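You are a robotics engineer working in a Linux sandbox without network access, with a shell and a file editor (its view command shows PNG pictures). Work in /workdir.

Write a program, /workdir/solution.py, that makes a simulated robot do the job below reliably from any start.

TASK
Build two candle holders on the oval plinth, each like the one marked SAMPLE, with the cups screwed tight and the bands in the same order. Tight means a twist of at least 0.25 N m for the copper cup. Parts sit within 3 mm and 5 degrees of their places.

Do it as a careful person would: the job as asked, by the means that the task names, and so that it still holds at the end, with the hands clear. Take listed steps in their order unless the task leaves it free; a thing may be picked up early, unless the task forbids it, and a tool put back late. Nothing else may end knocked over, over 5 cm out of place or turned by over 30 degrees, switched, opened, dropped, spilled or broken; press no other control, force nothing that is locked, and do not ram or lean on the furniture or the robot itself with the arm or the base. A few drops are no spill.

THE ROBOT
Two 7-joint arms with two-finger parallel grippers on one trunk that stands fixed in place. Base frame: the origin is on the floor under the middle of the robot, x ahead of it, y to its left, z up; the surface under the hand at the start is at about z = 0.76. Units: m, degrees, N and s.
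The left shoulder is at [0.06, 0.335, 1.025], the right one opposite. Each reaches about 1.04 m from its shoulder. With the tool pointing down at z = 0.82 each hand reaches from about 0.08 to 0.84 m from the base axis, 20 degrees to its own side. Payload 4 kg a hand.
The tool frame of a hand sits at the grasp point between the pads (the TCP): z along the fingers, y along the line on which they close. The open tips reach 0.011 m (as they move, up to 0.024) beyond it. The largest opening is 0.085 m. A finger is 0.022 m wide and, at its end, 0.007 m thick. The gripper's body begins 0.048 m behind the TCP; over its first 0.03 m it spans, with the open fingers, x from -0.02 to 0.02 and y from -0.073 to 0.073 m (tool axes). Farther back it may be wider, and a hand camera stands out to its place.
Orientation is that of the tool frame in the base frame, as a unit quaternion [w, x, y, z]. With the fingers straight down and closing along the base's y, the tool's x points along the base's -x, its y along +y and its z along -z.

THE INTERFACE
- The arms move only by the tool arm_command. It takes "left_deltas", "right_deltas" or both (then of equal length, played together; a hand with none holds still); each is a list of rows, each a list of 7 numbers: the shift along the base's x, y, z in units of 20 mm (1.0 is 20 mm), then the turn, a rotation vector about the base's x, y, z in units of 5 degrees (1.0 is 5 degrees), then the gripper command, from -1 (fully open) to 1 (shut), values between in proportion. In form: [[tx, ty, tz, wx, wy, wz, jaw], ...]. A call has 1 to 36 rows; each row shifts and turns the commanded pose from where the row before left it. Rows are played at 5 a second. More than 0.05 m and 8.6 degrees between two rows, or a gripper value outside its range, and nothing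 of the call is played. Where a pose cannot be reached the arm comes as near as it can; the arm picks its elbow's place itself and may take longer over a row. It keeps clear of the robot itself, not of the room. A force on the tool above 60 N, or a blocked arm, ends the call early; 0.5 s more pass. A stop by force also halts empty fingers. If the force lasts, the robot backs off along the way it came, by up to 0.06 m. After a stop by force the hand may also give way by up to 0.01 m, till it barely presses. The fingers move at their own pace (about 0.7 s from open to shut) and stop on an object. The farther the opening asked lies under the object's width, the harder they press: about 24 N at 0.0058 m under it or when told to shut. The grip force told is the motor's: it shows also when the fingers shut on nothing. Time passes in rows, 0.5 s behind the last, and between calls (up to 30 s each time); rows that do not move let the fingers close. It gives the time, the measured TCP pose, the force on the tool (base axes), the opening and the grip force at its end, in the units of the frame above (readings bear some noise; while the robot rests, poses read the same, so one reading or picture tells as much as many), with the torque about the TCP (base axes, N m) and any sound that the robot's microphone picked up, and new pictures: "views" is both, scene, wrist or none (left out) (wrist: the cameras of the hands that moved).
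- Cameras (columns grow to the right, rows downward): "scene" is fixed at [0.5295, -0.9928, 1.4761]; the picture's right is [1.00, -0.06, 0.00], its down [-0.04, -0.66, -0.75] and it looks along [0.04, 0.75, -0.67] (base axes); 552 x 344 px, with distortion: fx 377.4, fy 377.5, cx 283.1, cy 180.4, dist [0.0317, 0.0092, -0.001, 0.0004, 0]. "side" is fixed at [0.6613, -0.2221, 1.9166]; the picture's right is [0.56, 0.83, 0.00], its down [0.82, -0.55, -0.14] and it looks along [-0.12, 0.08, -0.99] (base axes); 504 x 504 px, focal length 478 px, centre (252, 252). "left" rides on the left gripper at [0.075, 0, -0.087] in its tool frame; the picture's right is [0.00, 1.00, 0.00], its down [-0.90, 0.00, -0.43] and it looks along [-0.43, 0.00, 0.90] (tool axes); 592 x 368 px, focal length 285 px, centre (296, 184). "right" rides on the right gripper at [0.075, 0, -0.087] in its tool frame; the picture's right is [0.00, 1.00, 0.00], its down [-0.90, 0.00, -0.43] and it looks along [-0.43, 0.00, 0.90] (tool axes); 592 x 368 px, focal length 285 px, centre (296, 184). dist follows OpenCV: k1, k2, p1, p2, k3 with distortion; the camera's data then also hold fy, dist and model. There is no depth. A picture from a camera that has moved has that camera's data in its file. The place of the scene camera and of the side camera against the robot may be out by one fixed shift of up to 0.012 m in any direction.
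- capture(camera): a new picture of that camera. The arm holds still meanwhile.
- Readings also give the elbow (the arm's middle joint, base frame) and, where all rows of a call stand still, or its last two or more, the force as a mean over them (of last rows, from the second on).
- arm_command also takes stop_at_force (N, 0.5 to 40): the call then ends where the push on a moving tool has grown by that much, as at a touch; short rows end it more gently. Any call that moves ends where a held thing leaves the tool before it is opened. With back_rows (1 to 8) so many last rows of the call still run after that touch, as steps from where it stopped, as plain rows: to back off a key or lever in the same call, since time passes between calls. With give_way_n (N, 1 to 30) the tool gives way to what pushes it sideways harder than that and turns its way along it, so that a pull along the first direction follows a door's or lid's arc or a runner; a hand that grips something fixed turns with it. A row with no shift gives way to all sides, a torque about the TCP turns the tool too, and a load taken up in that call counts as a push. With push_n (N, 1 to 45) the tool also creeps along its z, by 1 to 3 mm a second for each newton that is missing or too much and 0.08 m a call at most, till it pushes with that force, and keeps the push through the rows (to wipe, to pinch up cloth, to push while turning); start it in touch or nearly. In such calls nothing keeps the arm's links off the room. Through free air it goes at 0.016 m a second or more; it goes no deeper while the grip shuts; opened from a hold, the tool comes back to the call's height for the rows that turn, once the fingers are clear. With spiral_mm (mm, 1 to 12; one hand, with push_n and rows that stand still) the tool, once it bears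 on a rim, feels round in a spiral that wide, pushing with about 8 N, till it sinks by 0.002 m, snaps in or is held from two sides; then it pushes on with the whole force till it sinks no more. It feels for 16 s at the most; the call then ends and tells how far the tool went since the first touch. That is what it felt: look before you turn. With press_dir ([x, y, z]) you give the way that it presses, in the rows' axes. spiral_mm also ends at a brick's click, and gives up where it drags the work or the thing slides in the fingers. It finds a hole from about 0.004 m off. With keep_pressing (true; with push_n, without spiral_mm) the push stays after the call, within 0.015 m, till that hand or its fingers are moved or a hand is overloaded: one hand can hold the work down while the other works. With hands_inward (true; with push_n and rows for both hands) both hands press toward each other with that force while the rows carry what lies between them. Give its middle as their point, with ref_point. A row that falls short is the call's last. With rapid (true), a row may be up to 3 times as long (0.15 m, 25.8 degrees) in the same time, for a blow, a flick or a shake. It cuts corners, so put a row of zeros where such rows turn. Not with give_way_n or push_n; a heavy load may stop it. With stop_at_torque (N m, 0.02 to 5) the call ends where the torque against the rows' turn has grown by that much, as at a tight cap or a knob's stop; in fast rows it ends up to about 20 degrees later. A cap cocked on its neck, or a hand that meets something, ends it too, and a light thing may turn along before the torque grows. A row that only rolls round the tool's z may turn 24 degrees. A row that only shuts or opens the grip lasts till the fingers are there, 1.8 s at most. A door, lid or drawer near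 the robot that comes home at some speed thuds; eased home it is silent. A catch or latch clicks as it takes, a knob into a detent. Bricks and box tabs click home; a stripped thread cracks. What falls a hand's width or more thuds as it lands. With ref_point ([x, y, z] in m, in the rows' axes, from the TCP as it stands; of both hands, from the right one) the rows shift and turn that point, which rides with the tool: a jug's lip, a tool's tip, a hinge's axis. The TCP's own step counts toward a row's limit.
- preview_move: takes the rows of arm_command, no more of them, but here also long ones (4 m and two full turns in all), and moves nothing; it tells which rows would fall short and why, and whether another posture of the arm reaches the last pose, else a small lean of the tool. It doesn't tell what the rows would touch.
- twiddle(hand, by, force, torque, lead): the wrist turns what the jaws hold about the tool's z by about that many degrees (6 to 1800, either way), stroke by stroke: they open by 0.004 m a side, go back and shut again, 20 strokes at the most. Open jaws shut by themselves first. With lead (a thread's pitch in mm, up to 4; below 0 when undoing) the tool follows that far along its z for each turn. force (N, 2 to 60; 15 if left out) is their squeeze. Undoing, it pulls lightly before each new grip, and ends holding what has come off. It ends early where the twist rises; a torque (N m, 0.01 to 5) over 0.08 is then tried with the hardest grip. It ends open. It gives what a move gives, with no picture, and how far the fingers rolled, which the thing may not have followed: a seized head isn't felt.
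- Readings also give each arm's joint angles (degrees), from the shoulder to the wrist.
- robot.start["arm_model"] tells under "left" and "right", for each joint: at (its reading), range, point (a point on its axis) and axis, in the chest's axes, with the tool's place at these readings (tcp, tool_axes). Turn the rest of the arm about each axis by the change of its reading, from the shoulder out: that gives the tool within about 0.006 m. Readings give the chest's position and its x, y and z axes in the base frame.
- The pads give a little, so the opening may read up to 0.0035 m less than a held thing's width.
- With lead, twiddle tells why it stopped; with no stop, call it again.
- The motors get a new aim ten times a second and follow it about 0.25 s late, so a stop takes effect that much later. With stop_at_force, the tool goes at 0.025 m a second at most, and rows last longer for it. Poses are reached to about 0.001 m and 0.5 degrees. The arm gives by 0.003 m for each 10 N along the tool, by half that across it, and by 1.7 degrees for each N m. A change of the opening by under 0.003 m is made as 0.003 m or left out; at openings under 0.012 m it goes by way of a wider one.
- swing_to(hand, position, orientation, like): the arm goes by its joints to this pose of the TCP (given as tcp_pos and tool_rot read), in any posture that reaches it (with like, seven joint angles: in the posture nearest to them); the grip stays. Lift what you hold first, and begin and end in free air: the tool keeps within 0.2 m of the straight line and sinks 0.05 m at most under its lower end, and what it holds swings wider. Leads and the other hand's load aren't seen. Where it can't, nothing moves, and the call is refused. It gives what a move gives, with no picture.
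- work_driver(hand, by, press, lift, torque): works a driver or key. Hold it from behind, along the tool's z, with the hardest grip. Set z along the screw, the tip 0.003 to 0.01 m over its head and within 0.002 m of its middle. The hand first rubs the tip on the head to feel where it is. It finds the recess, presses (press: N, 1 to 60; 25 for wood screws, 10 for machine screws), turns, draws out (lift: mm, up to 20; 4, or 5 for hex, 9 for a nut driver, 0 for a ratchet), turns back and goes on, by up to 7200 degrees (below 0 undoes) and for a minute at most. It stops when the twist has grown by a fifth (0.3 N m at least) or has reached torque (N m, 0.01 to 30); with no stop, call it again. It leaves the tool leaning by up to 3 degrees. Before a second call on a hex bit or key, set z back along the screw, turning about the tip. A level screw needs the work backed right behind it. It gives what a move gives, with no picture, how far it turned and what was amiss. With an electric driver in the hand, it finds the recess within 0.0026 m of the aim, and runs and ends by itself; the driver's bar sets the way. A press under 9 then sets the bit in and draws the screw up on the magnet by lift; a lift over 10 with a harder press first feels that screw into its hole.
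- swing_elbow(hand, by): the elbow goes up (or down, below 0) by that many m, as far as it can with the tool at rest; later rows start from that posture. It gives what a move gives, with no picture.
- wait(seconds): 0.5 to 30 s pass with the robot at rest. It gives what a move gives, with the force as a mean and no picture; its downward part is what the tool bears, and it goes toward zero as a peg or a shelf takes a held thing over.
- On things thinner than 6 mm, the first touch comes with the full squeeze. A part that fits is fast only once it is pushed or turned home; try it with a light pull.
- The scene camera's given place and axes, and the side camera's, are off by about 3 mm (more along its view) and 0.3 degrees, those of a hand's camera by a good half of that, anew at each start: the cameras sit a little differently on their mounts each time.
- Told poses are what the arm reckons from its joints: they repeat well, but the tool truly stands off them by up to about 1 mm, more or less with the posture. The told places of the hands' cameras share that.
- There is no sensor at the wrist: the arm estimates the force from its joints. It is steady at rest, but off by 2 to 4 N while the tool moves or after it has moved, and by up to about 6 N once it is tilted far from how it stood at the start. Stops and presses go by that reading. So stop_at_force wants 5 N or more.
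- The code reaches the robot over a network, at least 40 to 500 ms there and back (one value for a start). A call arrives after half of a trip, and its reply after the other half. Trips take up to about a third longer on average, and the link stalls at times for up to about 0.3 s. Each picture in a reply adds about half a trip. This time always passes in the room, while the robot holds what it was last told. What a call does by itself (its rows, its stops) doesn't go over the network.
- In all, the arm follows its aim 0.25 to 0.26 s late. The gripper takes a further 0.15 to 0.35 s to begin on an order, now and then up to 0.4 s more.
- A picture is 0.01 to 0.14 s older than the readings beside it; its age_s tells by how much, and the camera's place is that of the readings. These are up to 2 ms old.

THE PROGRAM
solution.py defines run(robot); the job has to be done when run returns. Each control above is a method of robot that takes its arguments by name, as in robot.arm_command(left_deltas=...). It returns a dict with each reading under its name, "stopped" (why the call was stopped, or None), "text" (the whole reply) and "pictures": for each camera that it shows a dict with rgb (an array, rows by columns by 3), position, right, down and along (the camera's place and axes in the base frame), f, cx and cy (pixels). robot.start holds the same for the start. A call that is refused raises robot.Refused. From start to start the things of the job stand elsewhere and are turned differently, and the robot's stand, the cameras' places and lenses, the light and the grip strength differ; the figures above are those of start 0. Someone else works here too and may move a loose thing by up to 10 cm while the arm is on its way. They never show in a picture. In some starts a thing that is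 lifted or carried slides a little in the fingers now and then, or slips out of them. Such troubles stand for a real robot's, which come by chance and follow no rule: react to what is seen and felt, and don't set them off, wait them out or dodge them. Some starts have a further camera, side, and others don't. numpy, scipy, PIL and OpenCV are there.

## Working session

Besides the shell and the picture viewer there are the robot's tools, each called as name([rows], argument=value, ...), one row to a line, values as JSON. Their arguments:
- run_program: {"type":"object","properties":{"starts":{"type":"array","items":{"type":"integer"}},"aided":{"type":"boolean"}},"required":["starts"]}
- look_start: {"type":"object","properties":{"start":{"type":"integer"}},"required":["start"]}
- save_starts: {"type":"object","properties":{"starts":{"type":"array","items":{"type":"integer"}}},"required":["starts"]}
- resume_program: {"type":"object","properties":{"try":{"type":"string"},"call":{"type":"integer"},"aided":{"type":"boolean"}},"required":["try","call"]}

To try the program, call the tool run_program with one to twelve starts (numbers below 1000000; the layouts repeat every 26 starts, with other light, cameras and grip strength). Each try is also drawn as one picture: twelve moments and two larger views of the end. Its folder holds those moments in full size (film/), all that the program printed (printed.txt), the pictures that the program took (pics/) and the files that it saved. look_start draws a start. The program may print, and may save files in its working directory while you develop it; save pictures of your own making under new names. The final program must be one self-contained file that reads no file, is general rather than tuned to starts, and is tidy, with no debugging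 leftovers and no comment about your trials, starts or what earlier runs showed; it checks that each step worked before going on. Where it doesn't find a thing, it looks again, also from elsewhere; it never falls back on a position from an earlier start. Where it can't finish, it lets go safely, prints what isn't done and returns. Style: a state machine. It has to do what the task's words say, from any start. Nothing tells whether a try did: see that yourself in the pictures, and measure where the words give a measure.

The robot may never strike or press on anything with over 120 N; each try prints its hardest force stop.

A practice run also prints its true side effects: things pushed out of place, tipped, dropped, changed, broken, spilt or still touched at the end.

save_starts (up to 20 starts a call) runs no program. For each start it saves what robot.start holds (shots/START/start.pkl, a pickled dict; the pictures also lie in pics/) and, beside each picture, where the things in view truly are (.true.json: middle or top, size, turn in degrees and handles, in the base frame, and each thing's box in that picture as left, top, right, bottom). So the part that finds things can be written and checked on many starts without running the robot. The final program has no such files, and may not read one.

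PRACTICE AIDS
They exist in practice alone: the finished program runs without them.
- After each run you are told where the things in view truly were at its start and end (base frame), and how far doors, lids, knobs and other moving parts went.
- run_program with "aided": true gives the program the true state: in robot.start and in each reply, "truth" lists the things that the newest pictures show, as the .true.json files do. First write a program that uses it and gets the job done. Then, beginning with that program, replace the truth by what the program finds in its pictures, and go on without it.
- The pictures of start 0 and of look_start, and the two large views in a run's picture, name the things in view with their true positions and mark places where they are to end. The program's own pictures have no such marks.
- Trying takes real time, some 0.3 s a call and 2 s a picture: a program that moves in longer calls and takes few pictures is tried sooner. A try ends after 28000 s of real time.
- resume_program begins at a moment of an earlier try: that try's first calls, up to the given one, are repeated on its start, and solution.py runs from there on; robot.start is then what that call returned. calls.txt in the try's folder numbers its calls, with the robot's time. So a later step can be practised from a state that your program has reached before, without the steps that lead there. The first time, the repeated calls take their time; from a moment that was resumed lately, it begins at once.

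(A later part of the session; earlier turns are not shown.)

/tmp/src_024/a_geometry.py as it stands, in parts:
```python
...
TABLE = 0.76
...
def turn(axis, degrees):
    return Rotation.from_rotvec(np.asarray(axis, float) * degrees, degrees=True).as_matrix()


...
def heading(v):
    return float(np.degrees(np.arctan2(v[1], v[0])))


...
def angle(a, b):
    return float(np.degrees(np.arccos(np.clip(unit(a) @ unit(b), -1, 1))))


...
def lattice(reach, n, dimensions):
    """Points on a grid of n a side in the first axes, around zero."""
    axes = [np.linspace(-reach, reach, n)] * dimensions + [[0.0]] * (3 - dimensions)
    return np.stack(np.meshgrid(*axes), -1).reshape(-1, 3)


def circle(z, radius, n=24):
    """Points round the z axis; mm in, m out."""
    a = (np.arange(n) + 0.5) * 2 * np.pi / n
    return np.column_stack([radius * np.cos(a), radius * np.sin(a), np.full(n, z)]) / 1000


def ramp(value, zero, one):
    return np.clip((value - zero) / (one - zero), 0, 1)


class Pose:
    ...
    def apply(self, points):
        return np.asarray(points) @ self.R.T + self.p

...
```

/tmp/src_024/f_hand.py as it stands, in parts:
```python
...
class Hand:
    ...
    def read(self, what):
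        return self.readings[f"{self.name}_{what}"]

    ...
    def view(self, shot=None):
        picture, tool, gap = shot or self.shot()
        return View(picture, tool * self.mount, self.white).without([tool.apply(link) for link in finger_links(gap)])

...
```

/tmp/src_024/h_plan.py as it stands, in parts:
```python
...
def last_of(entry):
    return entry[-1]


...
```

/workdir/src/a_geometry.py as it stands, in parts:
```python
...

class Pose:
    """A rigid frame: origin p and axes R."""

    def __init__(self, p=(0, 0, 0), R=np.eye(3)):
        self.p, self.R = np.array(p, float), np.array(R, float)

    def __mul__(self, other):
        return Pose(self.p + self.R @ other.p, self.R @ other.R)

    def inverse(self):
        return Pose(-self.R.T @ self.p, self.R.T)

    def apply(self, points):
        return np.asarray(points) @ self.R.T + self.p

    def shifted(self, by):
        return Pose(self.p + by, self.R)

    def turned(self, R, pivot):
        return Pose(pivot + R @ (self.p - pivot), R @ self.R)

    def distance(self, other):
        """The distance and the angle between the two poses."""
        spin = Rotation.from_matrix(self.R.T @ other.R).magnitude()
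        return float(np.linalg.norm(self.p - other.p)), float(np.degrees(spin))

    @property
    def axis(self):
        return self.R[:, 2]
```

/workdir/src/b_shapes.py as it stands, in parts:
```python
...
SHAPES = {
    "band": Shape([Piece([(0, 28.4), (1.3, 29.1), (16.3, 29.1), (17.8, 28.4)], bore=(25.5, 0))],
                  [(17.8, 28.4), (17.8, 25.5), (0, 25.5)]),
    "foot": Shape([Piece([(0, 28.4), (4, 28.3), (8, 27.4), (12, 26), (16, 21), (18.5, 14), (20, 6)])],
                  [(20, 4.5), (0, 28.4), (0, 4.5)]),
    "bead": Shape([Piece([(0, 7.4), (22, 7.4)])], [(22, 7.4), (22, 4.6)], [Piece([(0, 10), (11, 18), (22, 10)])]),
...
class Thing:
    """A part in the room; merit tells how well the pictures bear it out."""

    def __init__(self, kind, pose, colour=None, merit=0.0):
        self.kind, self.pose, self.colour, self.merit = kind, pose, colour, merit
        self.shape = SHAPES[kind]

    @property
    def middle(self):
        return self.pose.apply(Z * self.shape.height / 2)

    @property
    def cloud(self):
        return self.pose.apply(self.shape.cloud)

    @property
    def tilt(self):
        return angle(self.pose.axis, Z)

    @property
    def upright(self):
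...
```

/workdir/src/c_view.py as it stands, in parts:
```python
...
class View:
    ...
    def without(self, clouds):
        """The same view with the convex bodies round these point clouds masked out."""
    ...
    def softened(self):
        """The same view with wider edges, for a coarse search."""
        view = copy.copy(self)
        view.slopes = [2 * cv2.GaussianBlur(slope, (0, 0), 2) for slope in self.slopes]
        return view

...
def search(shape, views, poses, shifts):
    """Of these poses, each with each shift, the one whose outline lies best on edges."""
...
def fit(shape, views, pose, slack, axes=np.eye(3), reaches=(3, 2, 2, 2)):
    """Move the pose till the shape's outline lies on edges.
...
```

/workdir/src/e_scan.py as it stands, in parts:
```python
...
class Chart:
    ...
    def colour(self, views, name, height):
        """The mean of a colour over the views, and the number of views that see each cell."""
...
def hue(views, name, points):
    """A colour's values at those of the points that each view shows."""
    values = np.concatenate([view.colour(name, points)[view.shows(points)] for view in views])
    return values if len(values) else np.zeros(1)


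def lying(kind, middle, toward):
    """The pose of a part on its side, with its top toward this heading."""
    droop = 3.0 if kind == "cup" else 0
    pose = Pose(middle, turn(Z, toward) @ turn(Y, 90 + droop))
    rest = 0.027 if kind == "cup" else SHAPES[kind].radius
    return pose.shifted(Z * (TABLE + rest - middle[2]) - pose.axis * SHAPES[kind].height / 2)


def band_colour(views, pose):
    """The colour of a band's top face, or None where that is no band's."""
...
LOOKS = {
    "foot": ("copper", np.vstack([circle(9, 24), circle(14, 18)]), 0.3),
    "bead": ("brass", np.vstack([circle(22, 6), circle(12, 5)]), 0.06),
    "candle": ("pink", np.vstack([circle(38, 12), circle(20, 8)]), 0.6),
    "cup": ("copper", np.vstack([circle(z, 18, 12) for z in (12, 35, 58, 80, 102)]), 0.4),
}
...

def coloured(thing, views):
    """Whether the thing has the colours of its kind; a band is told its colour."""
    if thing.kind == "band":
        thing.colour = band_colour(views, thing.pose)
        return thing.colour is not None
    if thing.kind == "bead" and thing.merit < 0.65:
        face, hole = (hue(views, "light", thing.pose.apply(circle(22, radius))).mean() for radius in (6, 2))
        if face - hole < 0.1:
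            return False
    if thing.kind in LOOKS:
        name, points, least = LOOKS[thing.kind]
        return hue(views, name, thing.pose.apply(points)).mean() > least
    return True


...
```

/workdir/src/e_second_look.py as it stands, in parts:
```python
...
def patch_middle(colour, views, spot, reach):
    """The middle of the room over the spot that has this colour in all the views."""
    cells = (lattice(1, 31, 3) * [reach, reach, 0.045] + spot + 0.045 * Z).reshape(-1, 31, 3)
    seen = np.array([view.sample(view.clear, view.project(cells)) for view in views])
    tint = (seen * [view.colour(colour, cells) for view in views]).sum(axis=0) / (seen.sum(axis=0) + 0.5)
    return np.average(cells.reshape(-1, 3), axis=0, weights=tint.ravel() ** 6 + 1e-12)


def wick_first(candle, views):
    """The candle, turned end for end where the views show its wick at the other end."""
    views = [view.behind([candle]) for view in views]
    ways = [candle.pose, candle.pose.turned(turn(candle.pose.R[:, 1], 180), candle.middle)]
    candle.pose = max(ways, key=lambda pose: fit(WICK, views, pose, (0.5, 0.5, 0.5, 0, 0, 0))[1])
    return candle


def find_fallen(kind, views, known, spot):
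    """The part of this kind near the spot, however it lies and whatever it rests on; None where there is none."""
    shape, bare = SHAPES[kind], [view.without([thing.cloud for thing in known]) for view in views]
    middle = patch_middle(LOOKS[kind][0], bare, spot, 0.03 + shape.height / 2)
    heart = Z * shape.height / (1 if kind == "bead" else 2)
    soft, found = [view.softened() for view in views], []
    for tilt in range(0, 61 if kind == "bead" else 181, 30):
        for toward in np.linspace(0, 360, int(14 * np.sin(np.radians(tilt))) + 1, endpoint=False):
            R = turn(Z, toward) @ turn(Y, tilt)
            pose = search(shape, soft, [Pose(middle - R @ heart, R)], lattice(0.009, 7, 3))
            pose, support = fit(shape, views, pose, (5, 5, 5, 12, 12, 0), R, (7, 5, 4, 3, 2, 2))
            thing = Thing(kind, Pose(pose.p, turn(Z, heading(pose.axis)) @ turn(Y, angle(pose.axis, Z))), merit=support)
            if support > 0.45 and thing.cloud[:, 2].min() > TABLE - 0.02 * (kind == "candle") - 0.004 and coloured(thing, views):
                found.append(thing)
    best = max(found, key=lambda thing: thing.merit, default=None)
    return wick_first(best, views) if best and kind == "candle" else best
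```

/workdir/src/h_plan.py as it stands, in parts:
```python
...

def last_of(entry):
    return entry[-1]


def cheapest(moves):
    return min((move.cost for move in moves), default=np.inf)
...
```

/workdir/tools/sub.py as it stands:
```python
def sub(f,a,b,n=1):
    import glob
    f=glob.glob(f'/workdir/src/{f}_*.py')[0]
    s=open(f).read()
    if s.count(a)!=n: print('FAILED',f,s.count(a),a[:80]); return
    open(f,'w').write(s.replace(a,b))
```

```bash
cd /workdir && cat tools/build.py tools/devlog.py tools/dev.py tools/sub.py tools/exp_drop.py; cat /tmp/d3.py; ls; ls runs 2>/dev/null | tail -30
```

```text
import sys,glob
s=''.join(open(f).read() for f in sorted(glob.glob('/workdir/src/[a-z]_*.py')))
if len(sys.argv)>1:
    stop=int(sys.argv[2]) if len(sys.argv)>2 else 0
    s+='\nSTOP_AFTER=%d\nSTATES="get_ready survey study_sample choose pick set_down line_up put_on regrip screw check inspect recover stop".split()\n'%stop+open('/workdir/tools/devlog.py').read()
open('/workdir/solution.py','w').write(s); compile(s,'solution.py','exec'); print(len(s.splitlines()),'lines')


# ================= DEV ONLY =================
import pickle as _pk, time as _time
np.set_printoptions(precision=4,suppress=True,linewidth=200)
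_LOG=[]; _CTX={'state':'','call':0,'job':None}
def _p(*a):
    with open('trace.txt','a') as f: print(*a,file=f)
class _Robot:
    def __init__(s,r): s._r=r; s.start=r.start; s.Refused=r.Refused
    def __getattr__(s,n):
        f=getattr(s._r,n)
        def g(**k):
            _CTX['call']+=1; rep=f(**k)
            h='left' if 'left_deltas' in k else 'right'
            if n=='arm_command':
                rows=k[h+'_deltas']; o={a:b for a,b in k.items() if 'deltas' not in a and b!='none'}
                _p('   #%d t=%.0f %s n=%d'%(_CTX['call'],rep['time'],h[0],len(rows)),o or '','p',rep[h+'_tcp_pos'],'F',rep[h+'_force'],'T',rep[h+'_torque'],'gap',rep[h+'_finger_gap'],'q',[round(q) for q in rep[h+'_joint angles']],(rep['stopped'] or '')[10:75],[ (a,str(b)[:150]) for a,b in rep.items() if 'sound' in a or 'reach' in a or 'heard' in a] or '')
                for P in rep.get('pictures',{}).values(): P['call']=_CTX['call']
                if rep.get('pictures'): _LOG.append(dict(what='pic',call=_CTX['call']))
                if rep.get('truth') and rep.get('pictures'): _LOG.append(dict(what='truth',call=_CTX['call'],truth=rep['truth']))
            else: _p('   #%d'%_CTX['call'],n,rep['text'][:200] if n=='preview_move' else (k.get('hand'),rep.get(k.get('hand','')+'_joint angles'),rep['stopped']))
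            return rep
        return g
_vi=View.__init__
def _vinit(s,picture,pose,white=(1,1,1)):
    _vi(s,picture,pose,white); s.call=picture.get('call'); s.white=white
View.__init__=_vinit
_hv=Hand.view
def _hview(s,shot=None):
    v=_hv(s,shot); pic,tool,gap=shot or s.shot()
    _LOG.append(dict(what='view',call=v.call,hand=s.name,state=_CTX['state'],cam=(v.pose.p,v.pose.R),tool=(tool.p,tool.R),gap=gap,white=s.white,f=pic['f'],cx=pic['cx'],cy=pic['cy'])); return v
Hand.view=_hview
_fit=fit
def fit(shape,views,pose,slack,*a,**k):
    r=_fit(shape,views,pose,slack,*a,**k)
    import sys
    fr=sys._getframe(1); who=fr.f_code.co_name; 
    if who=='verify': who=fr.f_back.f_code.co_name
    if who not in ('<listcomp>','find_parts','find_plinth','find_sample'):
        kind=([n for n,v in SHAPES.items() if v is shape] or ['cup%d'%round((shape.pieces[0].z[0]-0.0355)/0.018)])[0]
        _LOG.append(dict(what='fit',who=who,kind=kind,calls=[v.call for v in views],start=(pose.p,pose.R),pose=(r[0].p,r[0].R),support=r[1],slack=slack,blockers=[(t.kind,t.pose.p,t.pose.R) for t in views[0].blockers]))
        _p('   fit',who,kind,'p',r[0].p,'moved',np.round((r[0].p-pose.p)*1000,1),'tilt %.1f'%angle(r[0].axis,Z),'sup %.2f'%r[1])
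    return r
def _wrap(name):
    f=getattr(Job,name)
    def g(self):
        _CTX['state']=name; t0=_time.process_time()
        _p('==',name,(self.step.name,self.step.rod) if self.step else '')
        try: r=f(self)
        except Exception as e: _p('!!',name,repr(e)); raise
        finally: _pk.dump(_LOG,open('log.pkl','wb'))
        if name=='survey': _p('  parts',[(t.name,np.round(t.middle[:2],3).tolist(),round(t.merit,2),'' if t.upright else 'L') for t in self.parts],'plinth',self.plinth and (self.plinth.pose.p,round(heading(self.plinth.pose.R[:,0]),1),round(self.plinth.merit,2)),'sample',self.sample and (self.sample.pose.p,round(self.sample.merit,2)))
        if name=='choose' and r in (self.pick,self.regrip):
            m=self.move; _p('  move',m.hand.name,m.thing.name,m.start.p,'->',m.end.p,'tilt %.0f'%(angle(m.grip.axis,-Z)*np.sign(m.grip.axis[0]+1e-6)),'rolls %.0f %.0f'%(m.hand.roll(m.start*m.grip),m.hand.roll(m.end*m.grip)),'cost %.2f'%m.cost,m.sweep,'cpu %.1f'%(_time.process_time()-t0))
        if STOP_AFTER and sum(s.done for s in self.steps)>=STOP_AFTER and name=='check': return self.stop
        return r
    g.__name__=name; setattr(Job,name,g)
for _n in STATES: 
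    if hasattr(Job,_n): _wrap(_n)
Job.report=lambda self: print('left:',[s.name for s in self.todo][:1],len(self.todo),'troubles',self.troubles)
def run(robot):
    Job(_Robot(robot)).run()
import pickle,glob,json,sys,os
G={}
for f in sorted(glob.glob('/workdir/src/[a-z]_*.py')):
    exec(compile(open(f).read(),f,'exec'),globals())
np.set_printoptions(precision=4,suppress=True,linewidth=200)
SHAPES.update({f'cup{n}':banded_cup(n) for n in range(5)})
def told(P): return Pose(P['position'],np.array([P['right'],P['down'],P['along']]).T)
def loadpic(path):
    P=json.load(open(path[:-4]+'.json')); P['rgb']=cv2.imread(path)[:,:,::-1].copy(); return P
def overlay(view,items,sc=4,box=None,pad=12,size=None):
    pts=[]
    for sh,pose in items:
        l,n=sh.outline(view,pose); pts.append(view.project(l))
    pts=np.vstack(pts)
    if box is None:
        if len(pts)==0: pts=np.array([[296,184.]])
        c=(pts.min(0)+pts.max(0))/2; r=(pts.max(0)-pts.min(0)).max()/2+pad; box=[c[0]-r,c[1]-r,c[0]+r,c[1]+r]
    if size: sc=size/(box[2]-box[0])
    M=np.array([[sc,0,-box[0]*sc],[0,sc,-box[1]*sc]])
    im=cv2.warpAffine(view.rgb.astype(np.uint8),M,(int(round((box[2]-box[0])*sc)),int(round((box[3]-box[1])*sc))),flags=cv2.INTER_CUBIC)[:,:,::-1].copy()
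    for p in pts: cv2.circle(im,tuple(np.round((p-box[:2])*sc*16).astype(int)),16,(0,255,0),-1,cv2.LINE_AA,4)
    return im
def tile(ims,cols,out='/workdir/view/a.png'):
    H=max(i.shape[0] for i in ims);W=max(i.shape[1] for i in ims)
    ims=[cv2.copyMakeBorder(i,0,H-i.shape[0],0,W-i.shape[1],0) for i in ims]
    while len(ims)%cols: ims.append(ims[0]*0)
    cv2.imwrite(out,np.vstack([np.hstack(ims[i:i+cols]) for i in range(0,len(ims),cols)]))
def label(im,t): cv2.putText(im,t,(3,14),0,0.45,(0,0,0),3); cv2.putText(im,t,(3,14),0,0.45,(0,255,255),1); return im
def slabs(gap):
    g=gap*500; t=tip_reach(gap)*1000
    S=[(11,[(g,t),(g+7,t),(g+7,t-37.5),(g,t-37.5)]),(7,[(g+7,t-11),(g+13,t-12),(g+14,t-38),(g+7,t-38)]),(13,[(g+2,t-38),(g+14,t-39),(g+33,t-50),(g+33,t-70),(g+2,t-48)]),(19.5,[(g+2,t-44),(g+12,t-50),(20,-80),(6,-76)])]
    return [np.array([[sx*w,sy*y,z] for y,z in pts for sx in (1,-1)])/1000 for w,pts in S for sy in (1,-1)]
def survey(s,run='012',tags=('survey',)):
    L=pickle.load(open(f'/workdir/runs/{run}_start{s}/log.pkl','rb'))
    P={n:[e['pic'] for e in L if e['hand']==n and e['tag']=='survey'] for n in ('left','right')}
    M={n:find_mount(P[n]) for n in P}
    W={n:np.median(np.vstack([p['rgb'][:220:3,::3].reshape(-1,3) for p in P[n]]),0) for n in P}
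    V=[View(e['pic'],Pose(*e['pose'])*M[e['hand']],W[e['hand']]).without([Pose(*e['pose']).apply(c) for c in slabs(e['gap'])]) for e in L if e['tag'] in tags]
    T={}
    for e in L:
        for t in e['truth'] or []: T[(t['name'],tuple(np.round(t['centre'],2)))]=t
    return V,list(T.values())
def runviews(run):
    L=pickle.load(open(f'/workdir/runs/{run}/log.pkl','rb')); V={}
    F=[f for f in glob.glob(f'/workdir/runs/{run}/pics/*.png') if ('left' in f or 'right' in f) and not os.path.basename(f).startswith('000_')]
    F.sort(key=lambda f:int(os.path.basename(f).split('_')[0]))
    C=[e['call'] for e in L if e['what']=='pic'] or [e['call'] for e in L if e['what']=='truth']
    files=dict(zip(C,F[len(F)-len(C):] if 'resum' in run else F))
    def get(call):
        if call not in V:
            e=[e for e in L if e['what']=='view' and e['call']==call][0]
            P=dict(rgb=cv2.imread(files[call])[:,:,::-1].copy(),f=e['f'],cx=e['cx'],cy=e['cy']); T=Pose(*e['tool'])
            V[call]=View(P,Pose(*e['cam']),e['white']).without([T.apply(c) for c in finger_links(e['gap'])]); V[call].tool=T; V[call].entry=e
        return V[call]
    return L,get
def fitviews(e,get): return [get(c).behind([Thing(k,Pose(p,R)) for k,p,R in e['blockers']]) for c in e['calls']]
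def sub(f,a,b,n=1):
    import glob
    f=glob.glob(f'/workdir/src/{f}_*.py')[0]
    s=open(f).read()
    if s.count(a)!=n: print('FAILED',f,s.count(a),a[:80]); return
    open(f,'w').write(s.replace(a,b))


# ---- drop experiment (dev only)
import random as _rnd
class _Skip(Exception): pass
def _drop(self):
    move, hand, step = self.move, self.move.hand, self.step
    goal = viewpoint(move.end, step.kind) * move.grip if move.builds else (move.end * move.grip).shifted(0.015 * Z)
    poses = self.route(hand, goal)
    low = [k for k, p in enumerate(poses) if (p * move.grip.inverse()).p[2] < TABLE + 0.11 and k > 1]
    k = _rnd.choice(low)
    rows = hand.rows(poses[:k + 1]); hand.opening = move.width + 0.008
    more = hand.rows(poses[:k + 3])[len(rows):] or [[0.0] * 6 + [hand.jaw]]
    rows = rows + more
    while rows:
        hand.readings.update(hand.robot.arm_command(**{f"{hand.name}_deltas": rows[:36]})); rows = rows[36:]
    held = hand.pose * move.grip.inverse()
    self.holding = False
    hand.play([], rest=10)
    self.travel(hand, hand.pose.shifted(0.05 * Z))
    hand.opening = OPEN
    self.aim(hand, (min(held.p[0], 0.68), held.p[1], 1.1)); hand.view()
    tr = [t for t in hand.readings.get('truth', []) if move.thing.kind in t['name']]
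    tr = sorted(tr, key=lambda t: apart(t['centre'], held.p))[:1]
    _p('DROP', _CTX['call'], move.thing.kind, 'build' if move.builds else 'stage', 'row', k, '/', len(poses), 'at', np.round(held.p, 3), 'h %.0f' % ((held.apply(move.thing.shape.cloud)[:, 2].min() - TABLE) * 1000), [(t['centre'], t['tilt']) for t in tr])
    for h in self.hands: self.park(h)
    self.misses = 0
    self.survey()
def run(robot):
    J = Job(_Robot(robot)); _rnd.seed(int(robot.start['left_tcp_pos'][0] * 1e4))
    st = J.get_ready
    while st != J.choose: st = st()
    def skip(what): raise _Skip(what)
    J.look_again = skip
    def one(step, drop):
        J.plans = lambda: [(step, J.options(step))]
        st = J.choose
        try:
            for _ in range(40):
                if drop and st in (J.line_up, J.set_down) and (J.move.builds or _rnd.random() < 0.5): return _drop(J)
                st = st()
                if step.done: return
        except _Skip as e: _p('SKIP', e)
        except Trouble as e:
            _p('TROUBLE', e); J.recover()(); 
    S = lambda kind: [s for s in J.steps if s.kind == kind]
    for s in S('foot'): one(s, True); one(s, True); one(s, False)
    for s in S('bead'):
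        if [t for t in S('foot') if t.rod == s.rod][0].done: one(s, True); one(s, True); one(s, False)
    for s in S('cup') * 2: one(s, True)
    for s in S('candle') * 2: one(s, True)
    print(''.join(l[:150] + ('' if len(l) < 150 else '\n') for l in open('trace.txt') if l.startswith(('DROP', 'SKIP', 'TROUBLE'))).replace('DROP ', ''))
exec(open('/workdir/tools/dev.py').read())
import time
ims=[]
for run,call,kind,c in [('024_start66',29,'foot',(0.502,0.059,0.77)),('024_start66',48,'foot',(0.543,-0.073,0.782)),('024_start69',28,'foot',(0.572,-0.371,0.788)),('024_start70',86,'foot',(0.645,-0.134,0.782)),('024_start69',224,'candle',(0.693,-0.127,0.793)),('024_start70',330,'candle',(0.637,0.042,0.777)),('024_start69',205,'cup',(0.62,-0.209,0.787)),('024_start69',79,'bead',(0.627,-0.221,0.771))]:
    L,get=runviews(run)
    C=[e['call'] for e in L if e['what']=='view' and e['call']>=call][:6]
    V=[get(k) for k in C]; 
    leads=sorted(find_leads(kind,V[1:],[],*AREA),key=lambda l:apart(l[0],c))
    V=[v for v in V if v.shows(np.array([c]))[0]]
    t0=time.time(); t=find_fallen(kind,V,[],leads[0][0])
    print(run,call,kind,len(V),'lead',leads[0][0],round(leads[0][1],2),len(leads),t and (np.round((t.middle-c)*1000),round(t.tilt),round(t.merit,2),round(wick_shown(t,V),2)),'%.0fs'%(time.time()-t0))
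    if t: ims+=[overlay(v,[(t.shape,t.pose)]+[(WICK,t.pose)]*(kind=='candle'),size=210,pad=8) for v in V[:2]]
tile(ims,8)
exp1.py
exp2.py
exp3.py
exp4.py
exp5.py
exp6.py
pics
runs
shots
solution.py
src
start0
tools
view
013_start2
014_start1
014_start13
015_start13
016_start1
016_start13
016_start2
017_start1
017_start2
018_start30
018_start32
018_start37
018_start41
018_start46
019_start41
020_start41
021_start41
022_start29
022_start30
022_start33
022_start42
022_start49
022_start60
023_start57
023_start61
023_start62
023_start64
024_start66
024_start69
024_start70
```

```bash
cd /workdir && sed -i 's/,round(wick_shown(t,V),2))/)/' /tmp/d3.py && python3 /tmp/d3.py && grep -h "DROP\|SKIP\|TROUBLE" runs/024_start*/trace.txt | cut -c1-170
```

```text
024_start66 29 foot 4 lead [0.504 0.057 0.76 ] 0.74 20 (array([-1.,  1., -2.]), 177, 0.78) 2s
024_start66 48 foot 5 lead [ 0.546 -0.075  0.76 ] 0.66 19 (array([ 1.,  1., -1.]), 17, 0.76) 3s
024_start69 28 foot 3 lead [ 0.573 -0.375  0.76 ] 0.52 23 (array([ 1.,  4., -1.]), 26, 0.78) 2s
024_start70 86 foot 5 lead [ 0.648 -0.138  0.76 ] 0.58 22 (array([-2.,  1., -7.]), 9, 0.57) 3s
024_start69 224 candle 5 lead [ 0.696 -0.114  0.76 ] 0.63 4 (array([3., 6., 1.]), 91, 0.67) 2s
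024_start70 330 candle 5 lead [0.633 0.036 0.76 ] 0.73 4 (array([-2., -7., -1.]), 87, 0.81) 2s
024_start69 205 cup 4 lead [ 0.624 -0.165  0.76 ] 0.41 23 (array([-1., -0., -1.]), 94, 0.71) 4s
024_start69 79 bead 4 lead [ 0.624 -0.222  0.76 ] 0.43 3 (array([-0., -1., -2.]), 3, 0.65) 1s
DROP 29 foot build row 9 / 12 at [0.562 0.021 0.842] h 82 [([0.502, 0.059, 0.77], 180)]
DROP 48 foot build row 20 / 26 at [ 0.55  -0.059  0.822] h 62 [([0.543, -0.073, 0.782], 27)]
TROUBLE the fingers met something beside the foot
SKIP the foot
DROP 87 foot build row 10 / 15 at [ 0.548 -0.105  0.844] h 84 [([0.529, -0.121, 0.776], 151)]
SKIP the foot
DROP 109 cup build row 20 / 26 at [ 0.569 -0.06   0.85 ] h 90 [([0.596, 0.226, 0.787], 93)]
DROP 140 cup build row 6 / 15 at [ 0.56  -0.211  0.824] h 64 [([0.444, -0.247, 0.787], 94)]
DROP 176 cup build row 13 / 14 at [ 0.562 -0.027  0.851] h 90 [([0.455, -0.026, 0.787], 93)]
DROP 196 cup stage row 9 / 18 at [0.514 0.018 0.803] h 27 [([0.368, 0.468, 0.027], 93)]
DROP 217 candle build row 7 / 21 at [ 0.47  -0.063  0.799] h 38 [([0.442, -0.01, 0.777], 90)]
DROP 236 candle build row 10 / 19 at [ 0.501 -0.134  0.847] h 87 [([0.587, -0.19, 0.777], 90)]
TROUBLE something is in the way of the candle
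TROUBLE something is in the way of the candle
DROP 28 foot build row 6 / 21 at [ 0.58  -0.383  0.794] h 34 [([0.572, -0.371, 0.788], 0)]
SKIP the foot
SKIP a foot that can be taken
SKIP a foot that can be taken
SKIP a foot that can be taken
TROUBLE the bead is not in the fingers
DROP 79 bead build row 7 / 16 at [ 0.63  -0.22   0.775] h 15 [([0.627, -0.221, 0.771], 0)]
DROP 133 cup build row 7 / 12 at [ 0.664 -0.216  0.85 ] h 89 [([0.703, 0.193, 0.787], 93)]
DROP 153 cup stage row 11 / 25 at [0.717 0.15  0.813] h 30 [([0.739, 0.054, 0.787], 93)]
DROP 186 cup build row 4 / 18 at [ 0.654 -0.375  0.803] h 43 [([0.653, -0.393, 0.816], 0)]
DROP 205 cup build row 8 / 23 at [ 0.66  -0.293  0.803] h 42 [([0.62, -0.209, 0.787], 93)]
DROP 224 candle build row 11 / 18 at [ 0.648 -0.191  0.887] h 126 [([0.693, -0.127, 0.793], 90)]
DROP 243 candle build row 9 / 16 at [ 0.661 -0.088  0.887] h 127 [([0.702, -0.065, 0.793], 89)]
SKIP a foot that can be taken
SKIP a foot that can be taken
DROP 29 foot build row 5 / 11 at [ 0.642 -0.017  0.823] h 63 [([0.622, -0.017, 0.77], 0)]
DROP 50 foot build row 2 / 11 at [ 0.628 -0.011  0.79 ] h 29 [([0.613, -0.013, 0.77], 0)]
DROP 86 foot build row 16 / 18 at [ 0.652 -0.132  0.843] h 83 [([0.645, -0.134, 0.782], 28)]
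DROP 105 foot build row 8 / 10 at [ 0.653 -0.132  0.843] h 83 [([0.643, -0.135, 0.781], 25)]
TROUBLE the right arm fell short
DROP 148 bead build row 13 / 18 at [0.659 0.029 0.823] h 63 []
DROP 168 bead build row 4 / 13 at [0.665 0.068 0.825] h 65 []
DROP 201 cup stage row 14 / 27 at [0.69  0.111 0.805] h 24 [([0.537, 0.117, 0.787], 94)]
DROP 220 cup stage row 13 / 17 at [ 0.591 -0.339  0.805] h 15 [([0.537, 0.117, 0.787], 94)]
DROP 253 cup build row 10 / 18 at [0.637 0.072 0.801] h 41 [([0.537, 0.117, 0.787], 94)]
DROP 272 cup build row 17 / 20 at [ 0.666 -0.152  0.848] h 88 [([0.537, 0.117, 0.787], 94)]
DROP 291 candle build row 6 / 20 at [0.578 0.038 0.835] h 75 [([0.597, 0.01, 0.788], 0)]
DROP 310 candle build row 16 / 26 at [ 0.645 -0.216  0.827] h 67 [([0.778, -0.263, 0.777], 90)]
DROP 330 candle build row 5 / 16 at [ 0.625 -0.005  0.807] h 47 [([0.637, 0.042, 0.777], 90)]
DROP 364 candle stage row 9 / 19 at [0.57  0.019 0.79 ] h 18 [([0.674, 0.109, 0.777], 90)]
```

View /workdir/view/a.png

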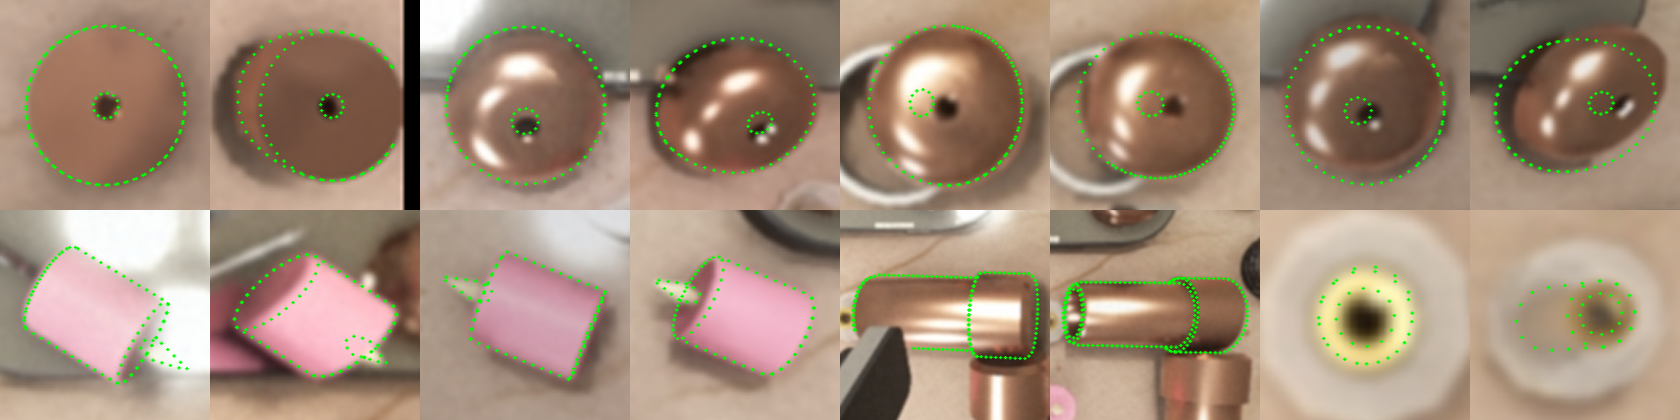

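```bash
cd /workdir && cp -r src /tmp/src_pre_recovery && git -C /workdir status >/dev/null 2>&1; mv src/e_second_look.py src/e2.tmp && cat src/e2.tmp >> src/e_scan.py && rm src/e2.tmp && cat > /tmp/ed.py <<'EOF'
exec(open('/workdir/tools/sub.py').read())
sub('e','''def coloured(thing, views):
    """Whether the thing has the colours of its kind; a band is told its colour."""
    if thing.kind == "band":
        thing.colour = band_colour(views, thing.pose)
        return thing.colour is not None
    if thing.kind == "bead" and thing.merit < 0.65:
        face, hole = (hue(views, "light", thing.pose.apply(circle(22, radius))).mean() for radius in (6, 2))
        if face - hole < 0.1:
            return False
''','''def hollow(thing, views):
    """How much darker the hole in the thing's upper end is than the face round it."""
    end = thing.shape.height * 1000 * (thing.tilt < 90)
    face, hole = (hue(views, "light", thing.pose.apply(circle(end, radius))).mean() for radius in (6, 2))
    return face - hole


def coloured(thing, views):
    """Whether the thing has the colours of its kind; a band is told its colour."""
    if thing.kind == "band":
        thing.colour = band_colour(views, thing.pose)
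        return thing.colour is not None
    if thing.kind == "bead" and thing.merit < 0.65 and hollow(thing, views) < 0.1:
        return False
''')
s=open('/workdir/src/e_scan.py').read()
i=s.index('def find_fallen(')
s=s[:i]+'''def find_fallen(kind, views, known, spot):
    """The part of this kind near the spot, however it lies and whatever it rests on; None where there is none."""
    shape, bare = SHAPES[kind], [view.without([thing.cloud for thing in known]) for view in views]
    middle = patch_middle(LOOKS[kind][0], bare, spot, 0.03 + shape.height / 2)
    heart = Z * shape.height / (1 if kind == "bead" else 2)
    soft, found = [view.softened() for view in views], []
    for tilt in range(0, 61 if kind == "bead" else 181, 30):
        for toward in np.linspace(0, 360, int(14 * np.sin(np.radians(tilt))) + 1, endpoint=False):
            R = turn(Z, toward) @ turn(Y, tilt)
            pose = search(shape, soft, [Pose(middle - R @ heart, R)], lattice(0.009, 7, 3))
            pose, support = fit(shape, views, pose, (5, 5, 5, 12, 12, 0), R, (7, 5, 4, 3, 2, 2))
            R = turn(Z, heading(pose.axis)) @ turn(Y, angle(pose.axis, Z))
            thing = Thing(kind, Pose(pose.p, R), merit=support)
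            fresh = all(np.linalg.norm(thing.middle - other.middle) > 0.012 for other in known if other.kind == kind)
            if support > 0.45 and fresh and thing.lowest > TABLE - 0.004 and coloured(thing, views):
                found.append((thing, support + 0.3 * (kind == "foot") * ramp(hollow(thing, views), 0, 0.5)))
    if not found:
        return None
    best = max(found, key=last_of)[0]
    return wick_first(best, views) if kind == "candle" else best


def rest_pose(thing):
    """The exact pose of a thing that stands or lies on the table; None where it does neither."""
    if thing.lowest < TABLE + 0.004 and thing.upright:
        return Pose([*thing.middle[:2], TABLE])
    if thing.lowest < TABLE + 0.004 and thing.kind in ("cup", "candle") and abs(thing.tilt - 92) < 6:
        return lying(thing.kind, thing.middle, heading(thing.pose.axis))
    return None
'''
open('/workdir/src/e_scan.py','w').write(s)
sub('b','''    @property
    def tilt(self):''','''    @property
    def lowest(self):
        return min(self.pose.apply(piece.cloud)[:, 2].min() for piece in self.shape.pieces)

    @property
    def tilt(self):''')
sub('h','''def last_of(entry):
    return entry[-1]


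''','')
sub('a','''class Pose:''','''def last_of(entry):
    return entry[-1]


class Pose:''')
EOF
python3 /tmp/ed.py && python3 /tmp/d3.py
```

```text
024_start66 29 foot 4 lead [0.504 0.057 0.76 ] 0.74 20 (array([-1.,  1., -2.]), 177, 0.78) 3s
024_start66 48 foot 5 lead [ 0.546 -0.075  0.76 ] 0.66 19 (array([ 1.,  1., -1.]), 17, 0.76) 3s
024_start69 28 foot 3 lead [ 0.573 -0.375  0.76 ] 0.52 23 (array([-1.,  0.,  0.]), 3, 0.75) 2s
024_start70 86 foot 5 lead [ 0.648 -0.138  0.76 ] 0.58 22 (array([-2.,  1., -7.]), 9, 0.57) 3s
024_start69 224 candle 5 lead [ 0.696 -0.114  0.76 ] 0.63 4 (array([3., 6., 1.]), 91, 0.67) 3s
024_start70 330 candle 5 lead [0.633 0.036 0.76 ] 0.73 4 (array([-2., -7., -1.]), 87, 0.81) 3s
024_start69 205 cup 4 lead [ 0.624 -0.165  0.76 ] 0.41 23 (array([-1., -0., -1.]), 94, 0.71) 5s
024_start69 79 bead 4 lead [ 0.624 -0.222  0.76 ] 0.43 3 (array([-0., -1., -2.]), 3, 0.65) 1s
```

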